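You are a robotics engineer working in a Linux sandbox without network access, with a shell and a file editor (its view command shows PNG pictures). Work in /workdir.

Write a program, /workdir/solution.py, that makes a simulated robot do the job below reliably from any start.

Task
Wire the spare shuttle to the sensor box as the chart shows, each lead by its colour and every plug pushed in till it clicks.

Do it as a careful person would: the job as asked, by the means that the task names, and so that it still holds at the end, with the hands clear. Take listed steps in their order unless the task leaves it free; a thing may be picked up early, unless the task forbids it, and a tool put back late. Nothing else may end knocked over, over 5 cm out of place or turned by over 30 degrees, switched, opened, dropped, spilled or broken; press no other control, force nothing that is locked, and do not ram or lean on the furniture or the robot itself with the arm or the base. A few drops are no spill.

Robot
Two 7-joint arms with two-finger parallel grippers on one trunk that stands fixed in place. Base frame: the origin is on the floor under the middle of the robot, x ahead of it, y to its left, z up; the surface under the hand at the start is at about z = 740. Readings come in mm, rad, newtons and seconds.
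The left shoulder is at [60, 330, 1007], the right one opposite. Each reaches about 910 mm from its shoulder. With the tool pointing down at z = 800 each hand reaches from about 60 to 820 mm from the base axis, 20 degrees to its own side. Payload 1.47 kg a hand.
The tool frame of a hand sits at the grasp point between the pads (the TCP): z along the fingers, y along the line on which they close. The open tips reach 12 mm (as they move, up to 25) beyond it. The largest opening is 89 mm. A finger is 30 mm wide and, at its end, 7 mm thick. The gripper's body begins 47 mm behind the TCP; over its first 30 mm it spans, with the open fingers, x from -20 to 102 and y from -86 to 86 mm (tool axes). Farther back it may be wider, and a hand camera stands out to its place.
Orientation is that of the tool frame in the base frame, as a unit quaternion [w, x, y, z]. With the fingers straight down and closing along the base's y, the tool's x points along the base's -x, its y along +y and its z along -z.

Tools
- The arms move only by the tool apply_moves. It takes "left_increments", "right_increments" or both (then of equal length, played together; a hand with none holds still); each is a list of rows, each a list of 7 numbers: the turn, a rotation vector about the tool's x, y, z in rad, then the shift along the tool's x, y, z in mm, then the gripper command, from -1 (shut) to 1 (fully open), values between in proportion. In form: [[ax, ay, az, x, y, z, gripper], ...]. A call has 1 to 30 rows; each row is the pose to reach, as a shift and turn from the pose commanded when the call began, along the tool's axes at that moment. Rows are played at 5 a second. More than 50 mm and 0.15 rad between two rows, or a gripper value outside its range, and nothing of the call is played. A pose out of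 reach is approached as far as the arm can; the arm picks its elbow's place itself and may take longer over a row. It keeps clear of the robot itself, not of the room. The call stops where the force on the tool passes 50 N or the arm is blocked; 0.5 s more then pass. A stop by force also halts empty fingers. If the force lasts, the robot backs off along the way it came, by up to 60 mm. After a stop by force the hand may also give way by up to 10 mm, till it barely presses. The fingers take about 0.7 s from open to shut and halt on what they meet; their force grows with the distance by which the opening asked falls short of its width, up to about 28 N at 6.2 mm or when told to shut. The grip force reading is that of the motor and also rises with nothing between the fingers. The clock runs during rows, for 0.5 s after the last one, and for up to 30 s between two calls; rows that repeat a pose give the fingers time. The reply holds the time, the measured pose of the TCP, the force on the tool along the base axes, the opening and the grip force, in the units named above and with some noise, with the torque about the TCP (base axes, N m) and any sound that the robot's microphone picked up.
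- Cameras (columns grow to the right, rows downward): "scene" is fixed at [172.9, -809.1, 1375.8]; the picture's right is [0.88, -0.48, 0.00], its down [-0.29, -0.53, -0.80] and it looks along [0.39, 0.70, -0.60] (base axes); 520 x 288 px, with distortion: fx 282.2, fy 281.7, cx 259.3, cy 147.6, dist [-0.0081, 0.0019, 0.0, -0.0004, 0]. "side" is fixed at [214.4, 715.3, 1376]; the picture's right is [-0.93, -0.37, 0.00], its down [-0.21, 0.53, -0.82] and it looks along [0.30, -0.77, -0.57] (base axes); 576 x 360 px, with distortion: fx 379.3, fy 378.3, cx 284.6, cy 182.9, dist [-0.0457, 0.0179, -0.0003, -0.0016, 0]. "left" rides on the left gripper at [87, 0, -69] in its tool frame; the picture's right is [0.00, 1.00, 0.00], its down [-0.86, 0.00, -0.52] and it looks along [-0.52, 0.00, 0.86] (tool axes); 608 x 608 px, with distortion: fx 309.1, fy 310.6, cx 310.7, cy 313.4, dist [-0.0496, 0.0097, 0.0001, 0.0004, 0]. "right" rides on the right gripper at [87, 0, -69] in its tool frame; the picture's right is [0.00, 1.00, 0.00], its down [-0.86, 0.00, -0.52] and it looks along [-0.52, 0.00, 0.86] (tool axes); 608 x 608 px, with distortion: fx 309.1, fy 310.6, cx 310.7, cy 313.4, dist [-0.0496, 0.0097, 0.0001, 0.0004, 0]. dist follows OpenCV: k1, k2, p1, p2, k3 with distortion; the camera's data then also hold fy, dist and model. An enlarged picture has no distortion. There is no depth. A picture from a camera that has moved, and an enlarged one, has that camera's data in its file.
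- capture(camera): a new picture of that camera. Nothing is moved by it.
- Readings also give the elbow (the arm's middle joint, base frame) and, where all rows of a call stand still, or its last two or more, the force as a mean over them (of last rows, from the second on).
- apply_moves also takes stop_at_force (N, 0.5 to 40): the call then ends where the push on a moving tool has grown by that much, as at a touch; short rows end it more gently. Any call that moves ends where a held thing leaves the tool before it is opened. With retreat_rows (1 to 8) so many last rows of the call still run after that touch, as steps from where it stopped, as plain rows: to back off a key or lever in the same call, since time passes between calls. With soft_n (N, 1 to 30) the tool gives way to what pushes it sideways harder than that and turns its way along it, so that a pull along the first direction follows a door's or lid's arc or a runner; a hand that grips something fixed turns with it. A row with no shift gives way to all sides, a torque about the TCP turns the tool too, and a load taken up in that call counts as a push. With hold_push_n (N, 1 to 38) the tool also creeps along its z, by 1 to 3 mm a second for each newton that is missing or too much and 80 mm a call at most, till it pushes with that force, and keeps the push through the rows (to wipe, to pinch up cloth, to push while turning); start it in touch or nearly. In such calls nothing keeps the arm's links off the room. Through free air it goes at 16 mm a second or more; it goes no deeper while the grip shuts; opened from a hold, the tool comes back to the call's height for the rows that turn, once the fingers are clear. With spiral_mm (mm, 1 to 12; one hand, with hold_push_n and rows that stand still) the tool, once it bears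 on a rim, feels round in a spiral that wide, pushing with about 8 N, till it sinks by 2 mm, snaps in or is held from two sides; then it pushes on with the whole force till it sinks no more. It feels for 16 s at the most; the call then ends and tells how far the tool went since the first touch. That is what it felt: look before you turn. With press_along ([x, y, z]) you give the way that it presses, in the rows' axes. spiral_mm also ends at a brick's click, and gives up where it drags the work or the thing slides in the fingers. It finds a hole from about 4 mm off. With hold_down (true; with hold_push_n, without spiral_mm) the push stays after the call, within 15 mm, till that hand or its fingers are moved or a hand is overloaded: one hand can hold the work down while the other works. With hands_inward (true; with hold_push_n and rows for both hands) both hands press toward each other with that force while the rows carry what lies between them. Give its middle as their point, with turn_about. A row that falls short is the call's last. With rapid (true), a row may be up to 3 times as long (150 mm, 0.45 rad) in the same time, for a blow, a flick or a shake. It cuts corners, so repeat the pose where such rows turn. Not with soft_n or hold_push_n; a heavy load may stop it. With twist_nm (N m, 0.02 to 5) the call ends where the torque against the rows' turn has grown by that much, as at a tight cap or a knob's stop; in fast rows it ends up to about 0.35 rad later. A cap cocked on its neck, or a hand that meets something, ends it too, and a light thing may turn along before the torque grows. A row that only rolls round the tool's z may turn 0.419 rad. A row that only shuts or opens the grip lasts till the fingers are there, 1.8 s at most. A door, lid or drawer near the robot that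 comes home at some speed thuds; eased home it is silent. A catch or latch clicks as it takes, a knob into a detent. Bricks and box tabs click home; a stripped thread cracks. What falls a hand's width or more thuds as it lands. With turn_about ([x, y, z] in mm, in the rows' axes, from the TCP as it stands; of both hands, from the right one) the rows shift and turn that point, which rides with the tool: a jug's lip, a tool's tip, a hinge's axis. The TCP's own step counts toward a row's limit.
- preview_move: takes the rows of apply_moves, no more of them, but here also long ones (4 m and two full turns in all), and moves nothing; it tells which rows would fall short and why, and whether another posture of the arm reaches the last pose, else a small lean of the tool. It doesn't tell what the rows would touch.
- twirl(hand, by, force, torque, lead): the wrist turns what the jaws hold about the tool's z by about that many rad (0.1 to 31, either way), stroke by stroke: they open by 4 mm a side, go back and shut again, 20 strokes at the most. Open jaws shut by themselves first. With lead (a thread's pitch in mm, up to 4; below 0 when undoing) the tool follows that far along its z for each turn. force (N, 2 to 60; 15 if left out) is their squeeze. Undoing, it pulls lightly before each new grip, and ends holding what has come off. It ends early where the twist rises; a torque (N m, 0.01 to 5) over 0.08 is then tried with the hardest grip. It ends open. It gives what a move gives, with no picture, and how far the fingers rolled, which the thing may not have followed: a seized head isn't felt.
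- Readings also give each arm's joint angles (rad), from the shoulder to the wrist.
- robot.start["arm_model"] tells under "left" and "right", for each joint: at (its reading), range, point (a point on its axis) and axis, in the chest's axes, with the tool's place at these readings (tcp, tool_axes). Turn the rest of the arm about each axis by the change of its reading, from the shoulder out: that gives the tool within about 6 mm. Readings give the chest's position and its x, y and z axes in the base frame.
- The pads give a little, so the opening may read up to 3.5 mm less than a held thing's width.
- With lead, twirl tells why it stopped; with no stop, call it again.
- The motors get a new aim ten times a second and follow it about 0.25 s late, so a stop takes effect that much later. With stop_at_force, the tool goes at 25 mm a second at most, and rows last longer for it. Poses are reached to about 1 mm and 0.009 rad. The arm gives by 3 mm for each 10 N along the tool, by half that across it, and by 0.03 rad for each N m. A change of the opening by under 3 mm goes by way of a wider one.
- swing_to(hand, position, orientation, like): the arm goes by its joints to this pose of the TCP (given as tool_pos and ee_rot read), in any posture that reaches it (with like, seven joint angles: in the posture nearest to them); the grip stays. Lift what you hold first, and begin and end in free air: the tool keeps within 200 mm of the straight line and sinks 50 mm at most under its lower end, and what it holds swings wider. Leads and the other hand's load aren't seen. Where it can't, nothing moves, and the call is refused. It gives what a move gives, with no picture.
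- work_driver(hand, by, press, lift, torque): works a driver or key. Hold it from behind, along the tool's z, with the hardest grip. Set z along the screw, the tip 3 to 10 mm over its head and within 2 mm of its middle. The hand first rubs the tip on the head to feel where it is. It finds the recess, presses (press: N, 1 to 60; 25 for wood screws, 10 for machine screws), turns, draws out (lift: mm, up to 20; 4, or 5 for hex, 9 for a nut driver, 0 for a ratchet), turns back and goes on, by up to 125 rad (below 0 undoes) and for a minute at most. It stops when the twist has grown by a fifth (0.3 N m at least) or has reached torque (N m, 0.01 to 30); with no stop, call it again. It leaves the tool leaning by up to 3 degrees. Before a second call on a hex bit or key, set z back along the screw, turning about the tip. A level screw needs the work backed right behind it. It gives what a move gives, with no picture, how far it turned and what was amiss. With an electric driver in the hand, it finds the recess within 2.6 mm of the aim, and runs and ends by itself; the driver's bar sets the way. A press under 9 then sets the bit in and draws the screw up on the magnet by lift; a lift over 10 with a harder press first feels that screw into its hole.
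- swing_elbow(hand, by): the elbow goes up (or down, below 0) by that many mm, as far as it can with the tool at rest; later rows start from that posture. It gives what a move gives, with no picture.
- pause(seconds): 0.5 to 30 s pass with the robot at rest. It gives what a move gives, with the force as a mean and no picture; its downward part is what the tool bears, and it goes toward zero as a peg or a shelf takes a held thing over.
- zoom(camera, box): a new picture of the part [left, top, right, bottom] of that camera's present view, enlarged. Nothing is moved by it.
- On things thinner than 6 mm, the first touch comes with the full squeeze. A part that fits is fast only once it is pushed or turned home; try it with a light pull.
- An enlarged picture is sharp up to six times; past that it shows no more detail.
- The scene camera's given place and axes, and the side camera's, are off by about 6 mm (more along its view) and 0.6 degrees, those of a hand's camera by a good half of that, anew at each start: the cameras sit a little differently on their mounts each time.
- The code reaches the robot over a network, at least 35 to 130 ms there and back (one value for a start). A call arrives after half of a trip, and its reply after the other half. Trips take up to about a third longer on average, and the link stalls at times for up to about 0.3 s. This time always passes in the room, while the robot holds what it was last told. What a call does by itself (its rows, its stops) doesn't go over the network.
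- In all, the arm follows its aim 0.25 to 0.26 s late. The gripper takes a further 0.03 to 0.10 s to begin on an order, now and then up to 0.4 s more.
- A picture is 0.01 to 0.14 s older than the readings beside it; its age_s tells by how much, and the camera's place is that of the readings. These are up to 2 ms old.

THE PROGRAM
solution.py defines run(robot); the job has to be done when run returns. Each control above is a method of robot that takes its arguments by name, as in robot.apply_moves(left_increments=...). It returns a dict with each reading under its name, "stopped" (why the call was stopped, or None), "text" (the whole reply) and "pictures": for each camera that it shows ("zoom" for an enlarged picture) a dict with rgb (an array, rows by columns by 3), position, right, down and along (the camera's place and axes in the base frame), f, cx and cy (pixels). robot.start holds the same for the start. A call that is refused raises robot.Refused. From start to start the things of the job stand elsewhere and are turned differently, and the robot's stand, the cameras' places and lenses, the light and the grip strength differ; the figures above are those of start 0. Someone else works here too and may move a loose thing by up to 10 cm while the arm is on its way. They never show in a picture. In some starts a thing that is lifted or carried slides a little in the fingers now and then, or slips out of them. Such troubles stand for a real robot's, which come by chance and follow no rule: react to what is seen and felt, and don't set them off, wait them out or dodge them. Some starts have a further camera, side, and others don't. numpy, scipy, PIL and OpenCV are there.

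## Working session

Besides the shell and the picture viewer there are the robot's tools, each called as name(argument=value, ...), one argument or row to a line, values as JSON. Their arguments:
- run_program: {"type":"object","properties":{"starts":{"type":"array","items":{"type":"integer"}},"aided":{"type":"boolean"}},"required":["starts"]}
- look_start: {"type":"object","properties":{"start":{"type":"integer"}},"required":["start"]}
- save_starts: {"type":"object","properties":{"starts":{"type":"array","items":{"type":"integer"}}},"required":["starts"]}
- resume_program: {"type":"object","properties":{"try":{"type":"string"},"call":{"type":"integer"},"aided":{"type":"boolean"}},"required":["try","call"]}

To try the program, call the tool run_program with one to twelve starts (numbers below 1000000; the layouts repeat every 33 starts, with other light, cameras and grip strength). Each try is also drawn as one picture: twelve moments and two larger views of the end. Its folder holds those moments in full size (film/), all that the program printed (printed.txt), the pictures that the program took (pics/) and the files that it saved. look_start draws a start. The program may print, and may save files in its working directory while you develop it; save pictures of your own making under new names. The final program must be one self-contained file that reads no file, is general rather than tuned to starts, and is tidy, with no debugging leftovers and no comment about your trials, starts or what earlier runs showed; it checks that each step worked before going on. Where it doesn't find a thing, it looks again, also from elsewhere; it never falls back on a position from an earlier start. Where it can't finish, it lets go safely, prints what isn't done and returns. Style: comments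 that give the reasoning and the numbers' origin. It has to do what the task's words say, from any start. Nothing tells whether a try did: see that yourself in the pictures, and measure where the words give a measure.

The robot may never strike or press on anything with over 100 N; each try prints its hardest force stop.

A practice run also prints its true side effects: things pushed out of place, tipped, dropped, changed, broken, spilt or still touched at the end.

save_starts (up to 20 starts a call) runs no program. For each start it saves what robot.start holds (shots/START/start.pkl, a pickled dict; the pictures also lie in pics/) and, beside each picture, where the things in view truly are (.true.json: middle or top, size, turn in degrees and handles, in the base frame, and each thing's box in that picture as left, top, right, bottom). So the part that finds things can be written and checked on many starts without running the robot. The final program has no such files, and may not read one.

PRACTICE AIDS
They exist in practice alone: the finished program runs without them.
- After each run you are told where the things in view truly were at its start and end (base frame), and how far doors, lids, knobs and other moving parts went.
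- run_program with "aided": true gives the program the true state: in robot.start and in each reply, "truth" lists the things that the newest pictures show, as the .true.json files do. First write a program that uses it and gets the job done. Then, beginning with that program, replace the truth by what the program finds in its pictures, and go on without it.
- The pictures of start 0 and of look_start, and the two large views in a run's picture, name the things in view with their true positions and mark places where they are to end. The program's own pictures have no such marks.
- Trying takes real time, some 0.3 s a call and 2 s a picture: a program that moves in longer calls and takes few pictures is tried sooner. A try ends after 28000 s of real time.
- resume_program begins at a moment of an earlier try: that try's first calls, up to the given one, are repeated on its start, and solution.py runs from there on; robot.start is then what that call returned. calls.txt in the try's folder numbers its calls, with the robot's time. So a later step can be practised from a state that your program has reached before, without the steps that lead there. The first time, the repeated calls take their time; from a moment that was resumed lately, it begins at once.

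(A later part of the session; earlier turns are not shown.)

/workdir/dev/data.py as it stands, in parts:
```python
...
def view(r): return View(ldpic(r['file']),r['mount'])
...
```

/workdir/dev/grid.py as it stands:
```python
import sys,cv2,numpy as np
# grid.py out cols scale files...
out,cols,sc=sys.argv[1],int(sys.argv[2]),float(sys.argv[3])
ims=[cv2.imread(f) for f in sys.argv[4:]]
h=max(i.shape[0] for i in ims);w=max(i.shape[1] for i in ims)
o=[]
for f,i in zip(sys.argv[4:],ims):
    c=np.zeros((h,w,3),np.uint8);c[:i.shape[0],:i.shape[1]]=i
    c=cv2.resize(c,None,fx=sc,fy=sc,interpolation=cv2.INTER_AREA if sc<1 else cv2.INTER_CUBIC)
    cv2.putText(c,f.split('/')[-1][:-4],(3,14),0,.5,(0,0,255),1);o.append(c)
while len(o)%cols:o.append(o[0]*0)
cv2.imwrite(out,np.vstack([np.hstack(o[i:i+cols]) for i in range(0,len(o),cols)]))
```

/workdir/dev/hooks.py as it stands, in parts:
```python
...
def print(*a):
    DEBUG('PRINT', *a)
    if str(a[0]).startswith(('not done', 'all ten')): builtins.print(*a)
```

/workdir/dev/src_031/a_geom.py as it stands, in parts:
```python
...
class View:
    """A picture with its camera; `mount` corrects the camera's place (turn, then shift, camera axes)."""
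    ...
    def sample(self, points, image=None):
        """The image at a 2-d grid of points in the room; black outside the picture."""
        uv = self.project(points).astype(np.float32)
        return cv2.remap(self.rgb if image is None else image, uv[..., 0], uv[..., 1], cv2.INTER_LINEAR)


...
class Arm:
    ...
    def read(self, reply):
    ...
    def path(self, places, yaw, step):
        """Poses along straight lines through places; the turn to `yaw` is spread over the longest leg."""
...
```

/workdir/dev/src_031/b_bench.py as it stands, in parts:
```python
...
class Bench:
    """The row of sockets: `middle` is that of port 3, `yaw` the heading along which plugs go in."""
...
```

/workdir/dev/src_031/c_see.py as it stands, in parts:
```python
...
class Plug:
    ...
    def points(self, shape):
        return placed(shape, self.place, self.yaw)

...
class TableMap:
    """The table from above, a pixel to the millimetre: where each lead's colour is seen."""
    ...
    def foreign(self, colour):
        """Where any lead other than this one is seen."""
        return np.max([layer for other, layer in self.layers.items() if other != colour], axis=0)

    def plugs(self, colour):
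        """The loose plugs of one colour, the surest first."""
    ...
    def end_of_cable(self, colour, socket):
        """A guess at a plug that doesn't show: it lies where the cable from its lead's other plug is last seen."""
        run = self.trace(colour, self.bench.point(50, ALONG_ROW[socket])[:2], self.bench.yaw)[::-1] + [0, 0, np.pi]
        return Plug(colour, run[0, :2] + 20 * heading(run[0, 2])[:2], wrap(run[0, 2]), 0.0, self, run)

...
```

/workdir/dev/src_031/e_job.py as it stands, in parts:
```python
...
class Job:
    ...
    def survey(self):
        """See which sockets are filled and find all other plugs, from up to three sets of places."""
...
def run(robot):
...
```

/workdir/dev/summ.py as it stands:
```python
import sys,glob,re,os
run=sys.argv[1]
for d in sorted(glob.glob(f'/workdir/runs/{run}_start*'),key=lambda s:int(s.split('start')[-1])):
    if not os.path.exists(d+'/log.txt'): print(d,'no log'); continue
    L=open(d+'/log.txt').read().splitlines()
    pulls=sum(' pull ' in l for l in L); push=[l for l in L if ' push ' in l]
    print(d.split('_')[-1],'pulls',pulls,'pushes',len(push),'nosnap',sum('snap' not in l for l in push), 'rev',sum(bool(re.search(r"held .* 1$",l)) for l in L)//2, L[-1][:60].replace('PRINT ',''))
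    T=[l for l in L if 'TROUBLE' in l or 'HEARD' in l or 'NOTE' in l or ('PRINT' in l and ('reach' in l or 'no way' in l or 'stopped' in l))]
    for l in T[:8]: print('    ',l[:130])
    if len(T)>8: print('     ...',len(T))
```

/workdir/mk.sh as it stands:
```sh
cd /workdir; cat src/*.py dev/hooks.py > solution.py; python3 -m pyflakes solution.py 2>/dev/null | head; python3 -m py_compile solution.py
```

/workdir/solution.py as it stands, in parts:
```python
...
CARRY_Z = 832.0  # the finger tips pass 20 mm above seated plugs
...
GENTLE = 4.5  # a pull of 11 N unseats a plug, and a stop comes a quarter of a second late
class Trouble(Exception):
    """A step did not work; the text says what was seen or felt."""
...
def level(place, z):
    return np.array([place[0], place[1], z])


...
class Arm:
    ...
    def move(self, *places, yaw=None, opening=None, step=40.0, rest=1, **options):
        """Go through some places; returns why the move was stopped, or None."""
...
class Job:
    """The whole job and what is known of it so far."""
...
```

```bash
cd /workdir && python3 dev/summ.py 031 | cut -c1-250; grep -E "NOTE|HEARD|push (hard|True)" runs/031*/log.txt | cut -c1-170; grep -h " carry " runs/02[49]*/log.txt runs/031*/log.txt | grep -v "False *$" | cut -c1-120; grep -h "held" runs/031*/log.txt | awk '{print $5}' | sort -n | awk 'NR<=4{print} {a[NR]=$1} END{print a[NR-3],a[NR-2],a[NR-1],a[NR]}' | tr '\n' ' '
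```

```text
start72 pulls 2 pushes 10 nosnap 0 rev 0 [412 t702] all ten plugs are in
start86 pulls 1 pushes 10 nosnap 0 rev 0 [381 t653] all ten plugs are in
start87 pulls 4 pushes 10 nosnap 0 rev 0 [474 t811] all ten plugs are in
     [293 t493] TROUBLE the fingers met something 14 mm above the table
start88 pulls 1 pushes 11 nosnap 1 rev 0 [386 t663] all ten plugs are in
start89 pulls 1 pushes 10 nosnap 0 rev 0 [383 t679] all ten plugs are in
start90 pulls 3 pushes 10 nosnap 0 rev 1 [435 t729] all ten plugs are in
start91 pulls 2 pushes 10 nosnap 0 rev 0 [405 t712] all ten plugs are in
start95 pulls 4 pushes 11 nosnap 1 rev 0 [484 t842] all ten plugs are in
     [231 t375] NOTE stop call stopped in row 6 (left hand): it sank and bears again, or is held from two sides; the commanded pose is 
start96 pulls 5 pushes 10 nosnap 0 rev 0 [510 t883] all ten plugs are in
     [220 t358] TROUBLE the lead was held back or left the fingers on its way
start97 pulls 2 pushes 10 nosnap 0 rev 0 [427 t710] all ten plugs are in
start98 pulls 1 pushes 10 nosnap 0 rev 0 [385 t667] all ten plugs are in
start115 pulls 11 pushes 10 nosnap 0 rev 1 [462 t756] all ten plugs are in
     [387 t627] TROUBLE the lead was held back or left the fingers on its way
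runs/031_start88/log.txt:[314 t528] push hard [14.  -0.  -2.7] snap
runs/031_start95/log.txt:[231 t375] NOTE stop call stopped in row 6 (left hand): it sank and bears again, or is held from two sides; the commanded pose is now th
runs/031_start95/log.txt:[231 t379] push True [10.7 -0.8 -0.7] snap
[392 t639] carry [  5.1 -14.2  10.8] 3.3 True 
[386 t625] carry [ 3.6  0.8 11.8] 3.4 True 
[219 t356] carry [106.1   2.6  12.6] 4.1 True 
-1.9 -1.5 -1.5 -1.3 2.1 2.2 2.5 2.8 
```

```bash
cd /workdir && awk -F'[][ ]' '$2>=298 && $2<=316' runs/031_start88/log.txt | cut -c1-150; echo; awk -F'[][ ]' '$2>=205 && $2<=233' runs/031_start95/log.txt | cut -c1-150; echo; grep -h -i -E "leave|left the|slip|not 15|thud" runs/*/log.txt | grep -v "held back or left" | cut -c1-200 | head; grep -l -E "no longer" runs/0[123]*/log.txt | tr '\n' ' '; grep -h "NOTE stop " runs/*/log.txt | sed -E 's/.*NOTE stop //; s/row [0-9]+//' | cut -c1-110 | sort | uniq -c
```

```text
[299 t499] close [578.1  53.6] -14.69 1.0 9.19 0.24 0.24
[303 t506] descend 0.2 [ 0.6 -0.1] True
[306 t509] held 14.9 1.1 1.04 [] -1
[307 t518] carry [-0.2 -0.2  0.5] 14.9 False 
[308 t518] held 14.9 1.0 0.57 [] -1
[313 t525] push False [8.6 0.  0.8] 
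[314 t528] push hard [14.  -0.  -2.7] snap

[206 t342] SCENE ['1', '4', '5', 'END SENSOR', 'HOME SENSOR'] [] 5
[206 t342] harms {}
[206 t342] STEP black VALVE BACK [496.5 205. ] 18.5 0.97 ('left', 0, 0.7) 24 2
[210 t347] close [495.3 205.1] 19.92 1.0 0.0 0.0 0.0
[214 t354] descend 0.3 [ 0.5 -0.5] True
[217 t356] held 14.7 0.8 1.01 [] -1
[218 t362] carry [-0.8 -0.1  0.3] 14.7 False 
[219 t362] held 14.7 0.7 0.96 [] -1
[224 t369] push False [-0.1 -0.  -2. ] 
[226 t371] held 14.7 0.5 1.01 [] -1
[231 t375] NOTE stop call stopped in row 6 (left hand): it sank and bears again, or is held from two sides; the commanded pose is now th
[231 t379] push True [10.7 -0.8 -0.7] snap

[199 t318] NOTE stop call stopped (left hand): the held thing left the tool; the commanded pose is now the measured one
[199 t319] PRINT the left arm was stopped on its way: stopped (left hand): the held thing left the tool; the commanded pose is now the measured one
runs/020_start9/log.txt runs/022_start19/log.txt runs/022_start22/log.txt runs/023_start19/log.txt runs/023_start30/log.txt runs/029_start82/log.txt runs/030_start82/log.txt       1 call stopped (left hand): the held thing left the tool; the commanded pose is now the measured one
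      2 call stopped in  (left hand): it sank and bears again, or is held from two sides; the commanded pose is now th
```

```bash
cd /workdir && cat > dev/x_slip.py <<'EOF'

_carry = Job.carry; _RNG = []
def _slip_carry(self, arm, goal, yaw, height=CARRY_Z):
    if not _RNG: _RNG.append(np.random.default_rng(int(abs(self.robot.start["left_tool_pos"][0]) * 10)))
    if height == CARRY_Z and arm.width > 13 and goal[2] > 790 and _RNG[0].random() < 0.3:
        f = _RNG[0].uniform(0.0, 1); start = arm.place
        arm.move(level(start, height), level(start + f * (goal - start), height), yaw=arm.yaw + f * (yaw - arm.yaw), step=12, stop_at_force=GENTLE)
        arm.move(opening=22, rest=3); arm.move(opening=0, rest=2)
        raise Trouble(f"injected slip at {f:.2f}, width {arm.width:.1f}")
    _carry(self, arm, goal, yaw, height)
Job.carry = _slip_carry
EOF
sh mk.sh && cat dev/x_slip.py >> solution.py
```

```text
(no output)
```

run_program(
  starts=[3,7,10,14,19,26,27,28],
)

```text
start 3: the program ran to its end; ended at 1010 s after 584 calls; force stops 0; side effects: none; picture: runs/032_start3/film.png
truly, at the start (base frame, mm): yellow lead middle [448.0, -61.0, 743.0]; yellow plug middle [598.0, -21.0, 747.0], turned -98.0 degrees; yellow plug middle [569.0, -144.0, 748.0], turned -95.0 degrees; blue lead middle [370.0, 200.0, 743.0]; blue plug middle [468.0, 326.0, 747.0], turned -55.0 degrees; blue plug middle [511.0, 213.0, 747.0], turned -60.0 degrees; orange lead middle [467.0, -177.0, 744.0]; orange plug middle [614.0, -212.0, 747.0], turned -126.0 degrees; orange plug middle [537.0, -314.0, 747.0], turned -128.0 degrees; black lead middle [398.0, 76.0, 743.0]; black plug middle [519.0, 134.0, 747.0], turned -93.0 degrees; black plug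 middle [551.0, 45.0, 747.0], turned -82.0 degrees; green lead middle [407.0, -461.0, 743.0]; green plug middle [544.0, -395.0, 747.0], turned -89.0 degrees; green plug middle [546.0, -523.0, 747.0], turned -89.0 degrees
truly, at the end (base frame, mm): yellow lead middle [547.0, -138.0, 757.0]; yellow plug middle [669.0, 0.0, 780.0], turned -90.0 degrees; yellow plug middle [670.0, -275.0, 780.0], turned -90.0 degrees; blue lead middle [552.0, 64.0, 758.0]; blue plug middle [669.0, 220.0, 780.0], turned -90.0 degrees; blue plug middle [669.0, -40.0, 780.0], turned -90.0 degrees; orange lead middle [546.0, -220.0, 758.0]; orange plug middle [669.0, -80.0, 780.0], turned -90.0 degrees; orange plug middle [670.0, -355.0, 780.0], turned -90.0 degrees; black lead middle [545.0, 19.0, 760.0]; black plug middle [669.0, 120.0, 780.0], turned -90.0 degrees; black plug middle [670.0, -120.0, 780.0], turned -90.0 degrees; green lead middle [547.0, -291.0, 759.0]; green plug middle [669.0, -160.0, 780.0], turned -90.0 degrees; green plug middle [670.0, -435.0, 780.0], turned -90.0 degrees
all ten plugs are in

start 7: the program ran to its end; ended at 1047 s after 628 calls; force stops 0; side effects: none; picture: runs/032_start7/film.png
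truly, at the start (base frame, mm): yellow lead middle [318.0, 139.0, 743.0]; yellow plug middle [469.0, 129.0, 747.0], turned -119.0 degrees; yellow plug middle [408.0, 17.0, 747.0], turned -119.0 degrees; blue lead middle [326.0, 370.0, 743.0]; blue plug middle [418.0, 491.0, 747.0], turned -62.0 degrees; blue plug middle [478.0, 379.0, 747.0], turned -62.0 degrees; orange lead middle [299.0, -101.0, 743.0]; orange plug middle [440.0, -45.0, 747.0], turned -93.0 degrees; orange plug middle [433.0, -173.0, 747.0], turned -93.0 degrees; black lead middle [295.0, 216.0, 744.0]; black plug middle [447.0, 218.0, 747.0], turned -114.0 degrees; black plug middle [396.0, 102.0, 747.0], turned -114.0 degrees; green lead middle [300.0, -256.0, 743.0]; green plug middle [452.0, -244.0, 747.0], turned -110.0 degrees; green plug middle [407.0, -364.0, 747.0], turned -110.0 degrees; wiring chart middle [761.0, 12.0, 899.0], turned -90.0 degrees
truly, at the end (base frame, mm): yellow lead middle [396.0, 11.0, 758.0]; yellow plug middle [519.0, 150.0, 780.0], turned -90.0 degrees; yellow plug middle [519.0, -125.0, 780.0], turned -90.0 degrees; blue lead middle [394.0, 238.0, 759.0]; blue plug middle [519.0, 370.0, 780.0], turned -90.0 degrees; blue plug middle [519.0, 110.0, 780.0], turned -90.0 degrees; orange lead middle [396.0, -70.0, 758.0]; orange plug middle [519.0, 70.0, 780.0], turned -90.0 degrees; orange plug middle [520.0, -205.0, 780.0], turned -90.0 degrees; black lead middle [391.0, 150.0, 757.0]; black plug middle [519.0, 270.0, 780.0], turned -89.0 degrees; black plug middle [519.0, 30.0, 780.0], turned -90.0 degrees; green lead middle [396.0, -148.0, 760.0]; green plug middle [519.0, -10.0, 781.0], turned -90.0 degrees; green plug middle [520.0, -285.0, 780.0],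 turned -90.0 degrees
all ten plugs are in

start 10: the program ran to its end; ended at 850 s after 485 calls; force stops 0; side effects: none; picture: runs/032_start10/film.png
truly, at the start (base frame, mm): yellow lead middle [386.0, 49.0, 743.0]; yellow plug middle [518.0, 124.0, 747.0], turned -85.0 degrees; yellow plug middle [529.0, -4.0, 747.0], turned -85.0 degrees; blue lead middle [493.0, 509.0, 743.0]; blue plug middle [645.0, 505.0, 747.0], turned -116.0 degrees; blue plug middle [588.0, 390.0, 747.0], turned -116.0 degrees; orange lead middle [410.0, -118.0, 743.0]; orange plug middle [548.0, -54.0, 747.0], turned -90.0 degrees; orange plug middle [548.0, -182.0, 747.0], turned -90.0 degrees; black lead middle [370.0, 238.0, 743.0]; black plug middle [514.0, 287.0, 747.0], turned -96.0 degrees; black plug middle [500.0, 160.0, 747.0], turned -96.0 degrees; green lead middle [395.0, -289.0, 743.0]; green plug middle [530.0, -218.0, 747.0], turned -87.0 degrees; green plug middle [536.0, -346.0, 747.0], turned -87.0 degrees
truly, at the end (base frame, mm): yellow lead middle [496.0, 15.0, 758.0]; yellow plug middle [619.0, 150.0, 780.0], turned -89.0 degrees; yellow plug middle [620.0, -125.0, 780.0], turned -90.0 degrees; blue lead middle [494.0, 238.0, 758.0]; blue plug middle [619.0, 370.0, 780.0], turned -90.0 degrees; blue plug middle [619.0, 110.0, 779.0], turned -90.0 degrees; orange lead middle [499.0, -81.0, 759.0]; orange plug middle [619.0, 70.0, 780.0], turned -89.0 degrees; orange plug middle [620.0, -205.0, 780.0], turned -90.0 degrees; black lead middle [491.0, 149.0, 757.0]; black plug middle [619.0, 270.0, 780.0], turned -90.0 degrees; black plug middle [619.0, 30.0, 780.0], turned -90.0 degrees; green lead middle [503.0, -123.0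, 762.0]; green plug middle [619.0, -10.0, 780.0], turned -90.0 degrees; green plug middle [620.0, -285.0, 780.0], turned -90.0 degrees
all ten plugs are in

start 14: the program ran to its end; ended at 892 s after 536 calls; force stops 0; side effects: none; picture: runs/032_start14/film.png
truly, at the start (base frame, mm): yellow lead middle [442.0, -38.0, 744.0]; yellow plug middle [582.0, 22.0, 747.0], turned -92.0 degrees; yellow plug middle [578.0, -107.0, 747.0], turned -92.0 degrees; blue lead middle [447.0, 202.0, 744.0]; blue plug middle [584.0, 268.0, 747.0], turned -89.0 degrees; blue plug middle [586.0, 140.0, 747.0], turned -89.0 degrees; orange lead middle [403.0, -94.0, 743.0]; orange plug middle [552.0, -61.0, 747.0], turned -102.0 degrees; orange plug middle [525.0, -186.0, 747.0], turned -102.0 degrees; black lead middle [355.0, 90.0, 743.0]; black plug middle [472.0, 187.0, 747.0], turned -75.0 degrees; black plug middle [505.0, 64.0, 747.0], turned -75.0 degrees; green lead middle [454.0, -316.0, 743.0]; green plug middle [594.0, -258.0, 747.0], turned -92.0 degrees; green plug middle [589.0, -386.0, 747.0], turned -92.0 degrees
truly, at the end (base frame, mm): yellow lead middle [496.0, -88.0, 758.0]; yellow plug middle [619.0, 50.0, 780.0], turned -90.0 degrees; yellow plug middle [620.0, -225.0, 780.0], turned -90.0 degrees; blue lead middle [494.0, 141.0, 759.0]; blue plug middle [619.0, 270.0, 780.0], turned -90.0 degrees; blue plug middle [619.0, 10.0, 780.0], turned -90.0 degrees; orange lead middle [496.0, -169.0, 756.0]; orange plug middle [619.0, -30.0, 780.0], turned -89.0 degrees; orange plug middle [619.0, -304.0, 780.0], turned -93.0 degrees; black lead middle [491.0, 48.0, 758.0]; black plug middle [619.0, 170.0, 780.0], turned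 -90.0 degrees; black plug middle [619.0, -70.0, 780.0], turned -90.0 degrees; green lead middle [497.0, -245.0, 760.0]; green plug middle [620.0, -110.0, 780.0], turned -90.0 degrees; green plug middle [620.0, -385.0, 780.0], turned -90.0 degrees
all ten plugs are in

start 19: the program ran to its end; ended at 1238 s after 833 calls; force stops 0; side effects: none; picture: runs/032_start19/film.png
truly, at the start (base frame, mm): yellow lead middle [425.0, 35.0, 744.0]; yellow plug middle [570.0, 81.0, 747.0], turned -97.0 degrees; yellow plug middle [554.0, -47.0, 747.0], turned -97.0 degrees; blue lead middle [378.0, 165.0, 743.0]; blue plug middle [452.0, 297.0, 747.0], turned -57.0 degrees; blue plug middle [528.0, 194.0, 747.0], turned -58.0 degrees; orange lead middle [443.0, -116.0, 743.0]; orange plug middle [594.0, -99.0, 747.0], turned -108.0 degrees; orange plug middle [554.0, -220.0, 747.0], turned -108.0 degrees; black lead middle [439.0, 184.0, 744.0]; black plug middle [576.0, 251.0, 747.0], turned -89.0 degrees; black plug middle [578.0, 124.0, 747.0], turned -86.0 degrees; green lead middle [338.0, -291.0, 742.0]; green plug middle [483.0, -244.0, 747.0], turned -96.0 degrees; green plug middle [469.0, -370.0, 747.0], turned -96.0 degrees
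truly, at the end (base frame, mm): yellow lead middle [496.0, -39.0, 757.0]; yellow plug middle [619.0, 100.0, 779.0], turned -89.0 degrees; yellow plug middle [620.0, -175.0, 780.0], turned -90.0 degrees; blue lead middle [495.0, 182.0, 759.0]; blue plug middle [619.0, 320.0, 780.0], turned -90.0 degrees; blue plug middle [619.0, 60.0, 780.0], turned -90.0 degrees; orange lead middle [499.0, -131.0, 758.0]; orange plug middle [619.0, 20.0, 780.0], turned -90.0 degrees; orange plug middle [620.0, -255.0, 780.0], turned -90.0 degrees; black lead middle [492.0, 141.0, 761.0]; black plug middle [619.0, 220.0, 780.0], turned -90.0 degrees; black plug middle [601.0, -8.0, 759.0], turned -140.0 degrees; green lead middle [503.0, -174.0, 761.0]; green plug middle [620.0, -60.0, 780.0], turned -90.0 degrees; green plug middle [620.0, -335.0, 780.0], turned -90.0 degrees
not done: no plug in 4

start 26: the program ran to its end; ended at 1537 s after 956 calls; force stops 0; side effects: none; picture: runs/032_start26/film.png
truly, at the start (base frame, mm): yellow lead middle [411.0, 178.0, 743.0]; yellow plug middle [553.0, 223.0, 747.0], turned -105.0 degrees; yellow plug middle [540.0, 93.0, 747.0], turned -96.0 degrees; blue lead middle [288.0, 350.0, 743.0]; blue plug middle [399.0, 424.0, 747.0], turned -91.0 degrees; blue plug middle [448.0, 300.0, 747.0], turned -88.0 degrees; orange lead middle [397.0, -11.0, 743.0]; orange plug middle [549.0, -7.0, 747.0], turned -113.0 degrees; orange plug middle [498.0, -124.0, 747.0], turned -113.0 degrees; black lead middle [360.0, 335.0, 743.0]; black plug middle [513.0, 328.0, 747.0], turned -113.0 degrees; black plug middle [451.0, 210.0, 748.0], turned -123.0 degrees; green lead middle [418.0, -375.0, 743.0]; green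 plug middle [516.0, -259.0, 747.0], turned -65.0 degrees; green plug middle [570.0, -375.0, 747.0], turned -65.0 degrees
truly, at the end (base frame, mm): yellow lead middle [446.0, 14.0, 758.0]; yellow plug middle [569.0, 150.0, 780.0], turned -90.0 degrees; yellow plug middle [569.0, -125.0, 780.0], turned -90.0 degrees; blue lead middle [444.0, 237.0, 759.0]; blue plug middle [569.0, 370.0, 780.0], turned -90.0 degrees; blue plug middle [569.0, 110.0, 780.0], turned -90.0 degrees; orange lead middle [447.0, -69.0, 756.0]; orange plug middle [569.0, 70.0, 780.0], turned -90.0 degrees; orange plug middle [569.0, -205.0, 780.0], turned -90.0 degrees; black lead middle [441.0, 150.0, 758.0]; black plug middle [569.0, 270.0, 780.0], turned -90.0 degrees; black plug middle [569.0, 30.0, 780.0], turned -90.0 degrees; green lead middle [493.0, -179.0, 754.0]; green plug middle [569.0, -10.0, 780.0], turned -90.0 degrees; green plug middle [622.0, -374.0, 748.0], turned -137.0 degrees
not done: no plug in END SENSOR

start 27: the program ran to its end; ended at 841 s after 506 calls; force stops 0; side effects: none; picture: runs/032_start27/film.png
truly, at the start (base frame, mm): yellow lead middle [462.0, -125.0, 743.0]; yellow plug middle [613.0, -108.0, 747.0], turned -108.0 degrees; yellow plug middle [572.0, -229.0, 747.0], turned -108.0 degrees; blue lead middle [479.0, 94.0, 743.0]; blue plug middle [556.0, 223.0, 747.0], turned -58.0 degrees; blue plug middle [635.0, 111.0, 747.0], turned -60.0 degrees; orange lead middle [510.0, -179.0, 744.0]; orange plug middle [655.0, -184.0, 747.0], turned -112.0 degrees; orange plug middle [608.0, -303.0, 747.0], turned -112.0 degrees; black lead middle [489.0, 106.0, 746.0]; black plug middle [633.0, 164.0, 747.0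], turned -88.0 degrees; black plug middle [621.0, 33.0, 747.0], turned -93.0 degrees; green lead middle [353.0, -355.0, 739.0]; green plug middle [460.0, -247.0, 747.0], turned -70.0 degrees; green plug middle [504.0, -366.0, 747.0], turned -70.0 degrees
truly, at the end (base frame, mm): yellow lead middle [547.0, -135.0, 757.0]; yellow plug middle [669.0, 0.0, 780.0], turned -90.0 degrees; yellow plug middle [670.0, -275.0, 780.0], turned -90.0 degrees; blue lead middle [544.0, 92.0, 758.0]; blue plug middle [669.0, 220.0, 780.0], turned -90.0 degrees; blue plug middle [669.0, -40.0, 780.0], turned -90.0 degrees; orange lead middle [549.0, -205.0, 758.0]; orange plug middle [670.0, -80.0, 780.0], turned -90.0 degrees; orange plug middle [670.0, -355.0, 780.0], turned -90.0 degrees; black lead middle [541.0, -1.0, 759.0]; black plug middle [669.0, 120.0, 780.0], turned -90.0 degrees; black plug middle [670.0, -120.0, 780.0], turned -90.0 degrees; green lead middle [546.0, -297.0, 758.0]; green plug middle [670.0, -160.0, 780.0], turned -90.0 degrees; green plug middle [670.0, -435.0, 780.0], turned -90.0 degrees
all ten plugs are in

start 28: the program ran to its end; ended at 1018 s after 596 calls; force stops 0; side effects: none; picture: runs/032_start28/film.png
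truly, at the start (base frame, mm): yellow lead middle [403.0, 77.0, 744.0]; yellow plug middle [546.0, 128.0, 747.0], turned -93.0 degrees; yellow plug middle [535.0, 0.0, 747.0], turned -97.0 degrees; blue lead middle [446.0, 434.0, 743.0]; blue plug middle [572.0, 519.0, 747.0], turned -81.0 degrees; blue plug middle [593.0, 393.0, 747.0], turned -81.0 degrees; orange lead middle [424.0, 39.0, 743.0]; orange plug middle [580.0, 74.0, 747.0], turned -100.0 degrees; orange plug middle [537.0, -50.0, 747.0], turned -99.0 degrees; black lead middle [369.0, 309.0, 743.0]; black plug middle [521.0, 317.0, 747.0], turned -112.0 degrees; black plug middle [473.0, 198.0, 747.0], turned -112.0 degrees; green lead middle [351.0, -317.0, 743.0]; green plug middle [463.0, -214.0, 747.0], turned -72.0 degrees; green plug middle [502.0, -335.0, 747.0], turned -72.0 degrees
truly, at the end (base frame, mm): yellow lead middle [496.0, 14.0, 757.0]; yellow plug middle [619.0, 150.0, 780.0], turned -90.0 degrees; yellow plug middle [619.0, -125.0, 780.0], turned -90.0 degrees; blue lead middle [494.0, 239.0, 759.0]; blue plug middle [619.0, 370.0, 780.0], turned -90.0 degrees; blue plug middle [619.0, 110.0, 780.0], turned -90.0 degrees; orange lead middle [496.0, -70.0, 758.0]; orange plug middle [619.0, 70.0, 780.0], turned -90.0 degrees; orange plug middle [619.0, -205.0, 780.0], turned -90.0 degrees; black lead middle [491.0, 148.0, 758.0]; black plug middle [619.0, 270.0, 780.0], turned -90.0 degrees; black plug middle [619.0, 30.0, 780.0], turned -90.0 degrees; green lead middle [496.0, -145.0, 759.0]; green plug middle [619.0, -10.0, 780.0], turned -90.0 degrees; green plug middle [619.0, -285.0, 780.0], turned -90.0 degrees
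all ten plugs are in
```

```bash
cd /workdir && for s in 19 26; do grep -E "pull |TROUBLE|NOTE|HEARD|push|cable " runs/032_start$s/log.txt | cut -c1-120 | tail -42; ls runs/032_start$s/map*.jpg | wc -l; done
```

```text
[632 t955] pull black 22 [534.1  70. ] -25.01 [464.1 -42.2] 13.72 left 0
[636 t964] cable [539.   62.2  -0.2] [398.6 410.3 418.1 420.7 434.7 495.4]
[636 t964] pull black 4 [587.7  22.6] -50.5 [390.5  54.6] -15.84 right 0
[640 t974] cable [564.6  21.9  -0.7] [929.9 808.8 677.5 558.1 469.4 395.1]
[640 t974] pull black 35 [486.5  88.9] -19.0 [392.3 109.2] -28.35 left 0
[644 t983] cable [475.   89.3  -0.4] [352.6 356.9 337.3 304.7 285.5 268.4]
[644 t983] TROUBLE no loose plug can be got at
[660 t1002] pull black 10 [571.   40.2] -44.23 [462.7  -1.3] -2.23 right 0
[663 t1007] PRINT the black cable is no longer where it was seen; looking again
[663 t1007] TROUBLE the black cable is no longer where it was seen
[679 t1026] pull black 14 [559.4  50.9] -41.8 [434.5  24.3] -10.34 left 0
[683 t1037] PRINT the black cable is no longer where it was seen; looking again
[683 t1037] TROUBLE the black cable is no longer where it was seen
[699 t1054] pull black 4 [587.3  22.8] -49.4 [390.   54.2] -15.67 right 0
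[702 t1057] cable [564.3  22.3  -0.7] [919.3 792.1 654.7 545.5 463.9 390.7]
[702 t1057] pull black 18 [547.5  62.1] -45.2 [460.6  -9.6] 1.05 right 0
[705 t1061] PRINT the black cable is no longer where it was seen; looking again
[705 t1061] TROUBLE the black cable is no longer where it was seen
[721 t1079] pull black 22 [534.1  70.2] -24.63 [464.2 -42.2] 13.79 left 0
[725 t1088] cable [539.1  62.5  -0.3] [413.4 425.3 446.9 452.9 456.1 510.2]
[725 t1088] pull black 35 [486.4  88.8] -17.73 [392.1 108.9] -28.21 left 0
[728 t1092] cable [475.1  89.5  -0.4] [358.6 362.5 340.6 308.7 289.  271.7]
[728 t1092] TROUBLE no loose plug can be got at
[744 t1112] pull black 10 [571.3  39.8] -44.15 [462.8  -1.5] -2.35 right 0
[747 t1117] PRINT the black cable is no longer where it was seen; looking again
[747 t1117] TROUBLE the black cable is no longer where it was seen
[763 t1135] pull black 14 [559.6  51.2] -42.23 [434.7  24.6] -10.39 left 0
[767 t1146] PRINT the black cable is no longer where it was seen; looking again
[767 t1146] TROUBLE the black cable is no longer where it was seen
[783 t1164] pull black 18 [547.2  61.3] -36.4 [400.9 -12.6] 1.55 left 0
[787 t1174] PRINT the black cable is no longer where it was seen; looking again
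[787 t1174] TROUBLE the black cable is no longer where it was seen
[803 t1192] pull black 4 [587.4  22.7] -49.5 [390.2  55.3] -16.0 right 0
[806 t1196] cable [564.4  22.1  -0.7] [923.3 796.6 662.6 547.7 466.4 392.7]
[806 t1196] pull black 22 [533.6  70.1] -24.61 [463.7 -42.3] 13.78 left 0
[810 t1206] cable [538.6  62.5  -0.3] [410.7 423.4 442.6 447.1 468.9 504.6]
[810 t1206] pull black 35 [486.   88.8] -18.3 [391.7 109. ] -28.25 left 0
[813 t1210] cable [474.6  89.6  -0.4] [362.3 362.  336.7 305.1 286.6 266.8]
[813 t1210] TROUBLE no loose plug can be got at
[829 t1229] pull black 10 [571.4  40.1] -44.4 [462.9  -1.1] -2.4 right 0
[832 t1234] PRINT the black cable is no longer where it was seen; looking again
[832 t1234] TROUBLE the black cable is no longer where it was seen
33
[124 t194] cable [416.9 -91.   -0.4] [99.6 81.2 64.  45.4 27.2 12.3]
[130 t203] cable width 3.5
[162 t261] push False [10.6  0.5  0. ] snap
[187 t303] TROUBLE injected slip at 0.89, width 0.0
[217 t353] push False [10.4  0.6 -0.1] snap
[232 t379] pull black 8 [425. 153.] -38.9 [329.4 152.8] -15.62 left 0
[236 t387] cable [424.8 152.7  -0.7] [17.8  0.   0.   0.   0.   0. ]
[242 t397] cable width 3.6
[259 t430] pull orange 7 [523.9  99.9] 50.7 [489.3  57.2] 51.0 left 0
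[262 t434] cable [523.9  99.9   0.9] [100.   0.   0.   0.   0.   0.]
[268 t445] cable width 3.6
[300 t501] push False [10.3  0.6  0.1] snap
[329 t555] push False [10.5  0.7  0.4] snap
[359 t614] push False [10.5  0.8 -0. ] snap
[394 t674] TROUBLE injected slip at 0.45, width 0.0
[429 t733] TROUBLE injected slip at 0.55, width 0.1
[469 t799] push False [10.3  0.6 -0.4] snap
[497 t843] pull blue 28 [356.2 196. ] -27.33 [295.9 248.9] -8.47 left 0
[500 t848] cable [356.6 197.7  -0.5] [21.8  0.   0.   0.   0.   0. ]
[506 t858] cable width 3.3
[545 t932] push False [10.   0.6 -0.1] snap
[567 t966] TROUBLE no loose plug can be got at
[589 t996] TROUBLE no loose plug can be got at
[611 t1028] TROUBLE no loose plug can be got at
[630 t1055] TROUBLE no loose plug can be got at
[649 t1083] TROUBLE no loose plug can be got at
[668 t1113] TROUBLE no loose plug can be got at
[687 t1140] TROUBLE no loose plug can be got at
[706 t1168] TROUBLE no loose plug can be got at
[725 t1195] TROUBLE no loose plug can be got at
[744 t1224] TROUBLE no loose plug can be got at
[763 t1251] TROUBLE no loose plug can be got at
[782 t1280] TROUBLE no loose plug can be got at
[801 t1308] TROUBLE no loose plug can be got at
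[820 t1336] TROUBLE no loose plug can be got at
[839 t1363] TROUBLE no loose plug can be got at
[858 t1391] TROUBLE no loose plug can be got at
[877 t1419] TROUBLE no loose plug can be got at
[896 t1447] TROUBLE no loose plug can be got at
[915 t1475] TROUBLE no loose plug can be got at
[934 t1502] TROUBLE no loose plug can be got at
[953 t1529] TROUBLE no loose plug can be got at
37
```

```bash
cd /workdir && python3 dev/grid.py dev/g.png 2 1.0 runs/032_start19/map1[0-5].jpg runs/032_start26/map1[0-7].jpg; grep -E "SCENE|STEP|pull |TROUBLE" runs/032_start19/log.txt | cut -c1-150 | sed -n 18,44p; awk -F'[][ ]' '$2>=545 && $2<=590' runs/032_start26/log.txt | cut -c1-190
```

```text
[285 t460] SCENE ['1', '2', '3', '5', 'END SENSOR', 'HOME SENSOR', 'PART SENSOR'] [] 3
[285 t460] STEP blue VALVE OUT [453.6 302.9] 40.5 1.0 ('left', 0, 0.7) 24 2
[299 t486] TROUBLE injected slip at 0.67, width 0.0
[310 t502] SCENE ['1', '2', '3', '5', 'END SENSOR', 'HOME SENSOR', 'PART SENSOR'] [] 3
[310 t502] STEP blue VALVE OUT [564. 310.] 28.44 1.0 ('left', 0, 0.7) 24 2
[340 t549] SCENE ['1', '2', '3', '5', 'END SENSOR', 'HOME SENSOR', 'PART SENSOR', 'VALVE OUT'] [] 2
[340 t549] STEP black 4 [592.4 189.2] 43.0 0.89 ('left', 0, 0.7) 24 2
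[354 t580] TROUBLE injected slip at 0.98, width 0.0
[365 t597] SCENE ['1', '2', '3', '5', 'END SENSOR', 'HOME SENSOR', 'PART SENSOR', 'VALVE OUT'] [('bla', 0.83)] 2
[365 t597] STEP black VALVE BACK [591.1 263. ] 12.52 1.0 ('left', 0, 0.7) 24 2
[395 t645] SCENE ['1', '2', '3', '5', 'END SENSOR', 'HOME SENSOR', 'PART SENSOR', 'VALVE BACK', 'VALVE OUT'] [('bla', 0.83)] 1
[395 t645] STEP black 4 [607.4  -7.3] -59.5 0.83 ('right', 0, 0.7) 24 2
[399 t650] STEP black 4 [607.4  -7.3] -59.5 0.83 ('right', 0, 0.7) 16 4
[402 t652] STEP black 4 [607.4  -7.3] -59.5 0.83 ('right', 0, 0.7) 16 9
[405 t655] pull black 10 [571.   40.1] -45.1 [462.5  -1. ] -2.5 right 0
[408 t659] TROUBLE the black cable is no longer where it was seen
[417 t669] SCENE ['1', '2', '3', '5', 'END SENSOR', 'HOME SENSOR', 'PART SENSOR', 'VALVE BACK', 'VALVE OUT'] [('bla', 0.81)] 1
[417 t669] STEP black 4 [607.7  -7.3] -58.17 0.81 ('right', 0, 0.7) 24 2
[421 t675] STEP black 4 [607.7  -7.3] -58.17 0.81 ('right', 0, 0.7) 16 4
[424 t677] STEP black 4 [607.7  -7.3] -58.17 0.81 ('right', 0, 0.7) 16 9
[427 t680] pull black 14 [559.5  51. ] -42.27 [434.6  24.6] -10.43 right 0
[430 t685] TROUBLE the black cable is no longer where it was seen
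[439 t695] SCENE ['1', '2', '3', '5', 'END SENSOR', 'HOME SENSOR', 'PART SENSOR', 'VALVE BACK', 'VALVE OUT'] [('bla', 0.8)] 1
[439 t695] STEP black 4 [608.1  -7.6] -59.5 0.8 ('right', 0, 0.7) 24 2
[443 t700] STEP black 4 [608.1  -7.6] -59.5 0.8 ('right', 0, 0.7) 16 4
[446 t702] STEP black 4 [608.1  -7.6] -59.5 0.8 ('right', 0, 0.7) 16 9
[449 t705] pull black 18 [547.9  61.1] -37.9 [401.1 -12. ] 1.2 left 0
[545 t932] push False [10.   0.6 -0.1] snap
[556 t951] SCENE ['1', '2', '3', '4', '5', 'HOME SENSOR', 'PART SENSOR', 'VALVE BACK', 'VALVE OUT'] [] 1
[556 t951] harms {}
[556 t951] STEP green END SENSOR [ 620.9 -373.5] -45.5 0.96 ('right', -1, 0.7) 24 2
[561 t962] close [ 617.5 -369.7] -46.2 0.83 100.0 0.0 0.0
[561 t962] plans None 2
[561 t962] STEP green END SENSOR [ 620.9 -373.5] -45.5 0.96 ('right', -1, 0.7) 16 4
[564 t964] close [ 617.4 -369.7] -46.5 0.83 100.0 0.0 0.0
[564 t964] plans None 4
[564 t964] STEP green END SENSOR [ 620.9 -373.5] -45.5 0.96 ('right', -1, 0.7) 16 9
[567 t966] close [ 617.4 -369.6] -46.2 0.82 100.0 0.0 0.0
[567 t966] plans None 9
[567 t966] PRINT no loose plug can be got at; looking again
[567 t966] TROUBLE no loose plug can be got at
[578 t981] SCENE ['1', '2', '3', '4', '5', 'HOME SENSOR', 'PART SENSOR', 'VALVE BACK', 'VALVE OUT'] [] 1
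[578 t981] harms {}
[578 t981] STEP green END SENSOR [ 621.1 -373.8] -45.5 0.95 ('right', -1, 0.7) 24 2
[583 t992] close [ 617.6 -369.5] -46.0 0.85 100.0 0.0 0.0
[583 t992] plans None 2
[583 t992] STEP green END SENSOR [ 621.1 -373.8] -45.5 0.95 ('right', -1, 0.7) 16 4
[586 t994] close [ 617.6 -369.5] -46.0 0.85 100.0 0.0 0.0
[586 t994] plans None 4
[586 t994] STEP green END SENSOR [ 621.1 -373.8] -45.5 0.95 ('right', -1, 0.7) 16 9
[589 t996] close [ 617.6 -369.5] -46.0 0.85 100.0 0.0 0.0
[589 t996] plans None 9
[589 t996] PRINT no loose plug can be got at; looking again
[589 t996] TROUBLE no loose plug can be got at
```

View /workdir/dev/g.png

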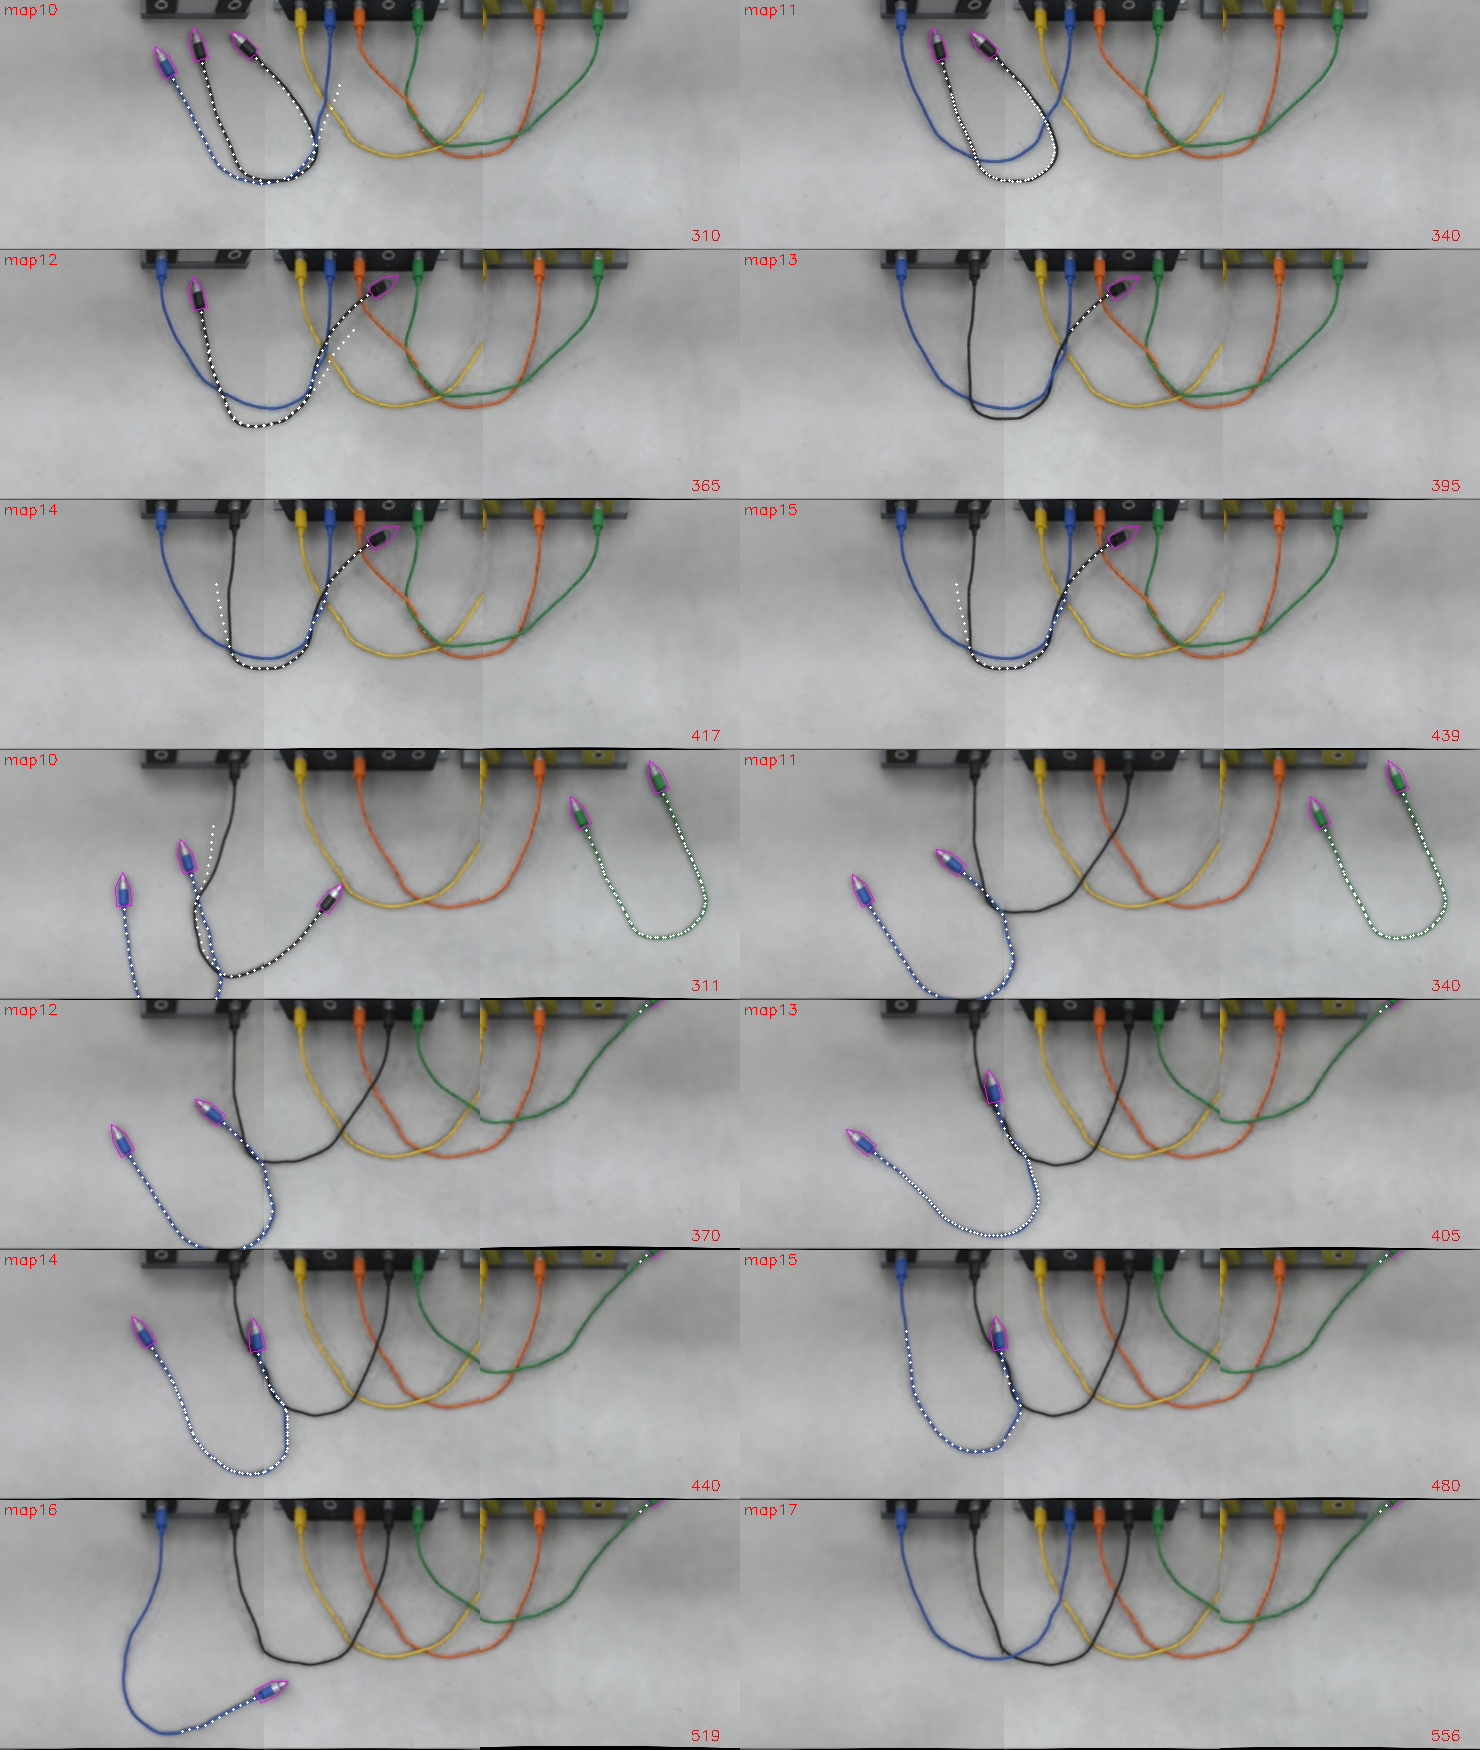

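```bash
cd /workdir && cat > dev/off.py <<'EOF'
"""offline scene: off(run, filled, first picture number, count)"""
import sys,glob,json,pickle,os,re,types,numpy as np,cv2
np.set_printoptions(precision=1, suppress=True, linewidth=200)
def load():
    m=types.ModuleType('m'); sys.modules['m']=m
    exec(''.join(open(f).read() for f in sorted(glob.glob('/workdir/src/*.py'))),m.__dict__)
    m.DEBUG=lambda *a:print(' dbg',*a); m.DEBUG_IF=m.DEBUG_SCENE=m.DEBUG_HELD=lambda *a:None
    return m
def views(m,run):
    mounts,(mid,yaw)=pickle.load(open(f'/workdir/runs/{run}/cal.pkl','rb')); out=[]
    for j in sorted(glob.glob(f'/workdir/runs/{run}/pics/*_[lr]*.json'),key=lambda j:int(os.path.basename(j).split('_')[0])):
        d=json.load(open(j)); side=j.split('_')[-1][:-5]
        if d['position'][2]>1100 and d['along'][2]<-0.8: d['rgb']=cv2.imread(j[:-5]+'.png')[...,::-1].copy(); out.append((os.path.basename(j),m.View(d,mounts[side])))
    return m.Bench(mid,yaw),out
def job(m,run,triple,filled):
    bench,vs=views(m,run); s=int(run.split('start')[-1])
    robot=types.SimpleNamespace(start=pickle.load(open(f'/workdir/shots/{s%33}/start.pkl','rb')))
    J=m.Job(robot); J.bench=bench
    J.wiring=dict(yellow=("1","HOME SENSOR"),blue=("2","VALVE OUT"),orange=("3","PART SENSOR"),black=("4","VALVE BACK"),green=("5","END SENSOR"))
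    J.colour_of={n:c for c,e in J.wiring.items() for n in e}; J.clicked=set(filled)
    pick=vs[triple:triple+3 or None]; print([n for n,_ in pick])
    maps=[m.TableMap(v,bench,v.place+70*bench.inward,(220,330)) for _,v in pick]
    it=iter([maps,[],[]]); J.overview=lambda *a:next(it)
    return J,J.survey(),maps
EOF
cat > dev/t1.py <<'EOF'
from off import *
m=load(); J,scene,maps=job(m,'032_start26',-3,set(m.ALONG_ROW)-{'END SENSOR'})
p=scene.plugs[0]; print(p.place,len(p.cable),p.cable[-1],maps.index(p.table))
for t in maps:
    g=t.end_of_cable('green','5'); print(len(g.cable),g.cable[0],g.cable[-1])
t=p.table; im=np.dstack([t.layers['green'],t.seen*.5,t.foreign('green')])*255
cv2.imwrite('/workdir/dev/g.png',np.hstack([im[::-1,::-1],t.view.sample(np.dstack([t.points,np.full(t.points.shape[:2],745.)]))[::-1,::-1,::-1]]))
EOF
cd dev && python3 t1.py
```

```text
['1001_right.json', '1004_left.json', '1007_left.json']
[ 621.  -373.4] 4 [ 598.5 -350.7   -0.8] 0
1 [535.  -10.5   3.1] [535.  -10.5   3.1]
1 [535.  -10.5   3.1] [535.  -10.5   3.1]
1 [535.  -10.5   3.1] [535.  -10.5   3.1][ WARN:0@2.432] global loadsave.cpp:1063 imwrite_ Unsupported depth image for selected encoder is fallbacked to CV_8U.
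```

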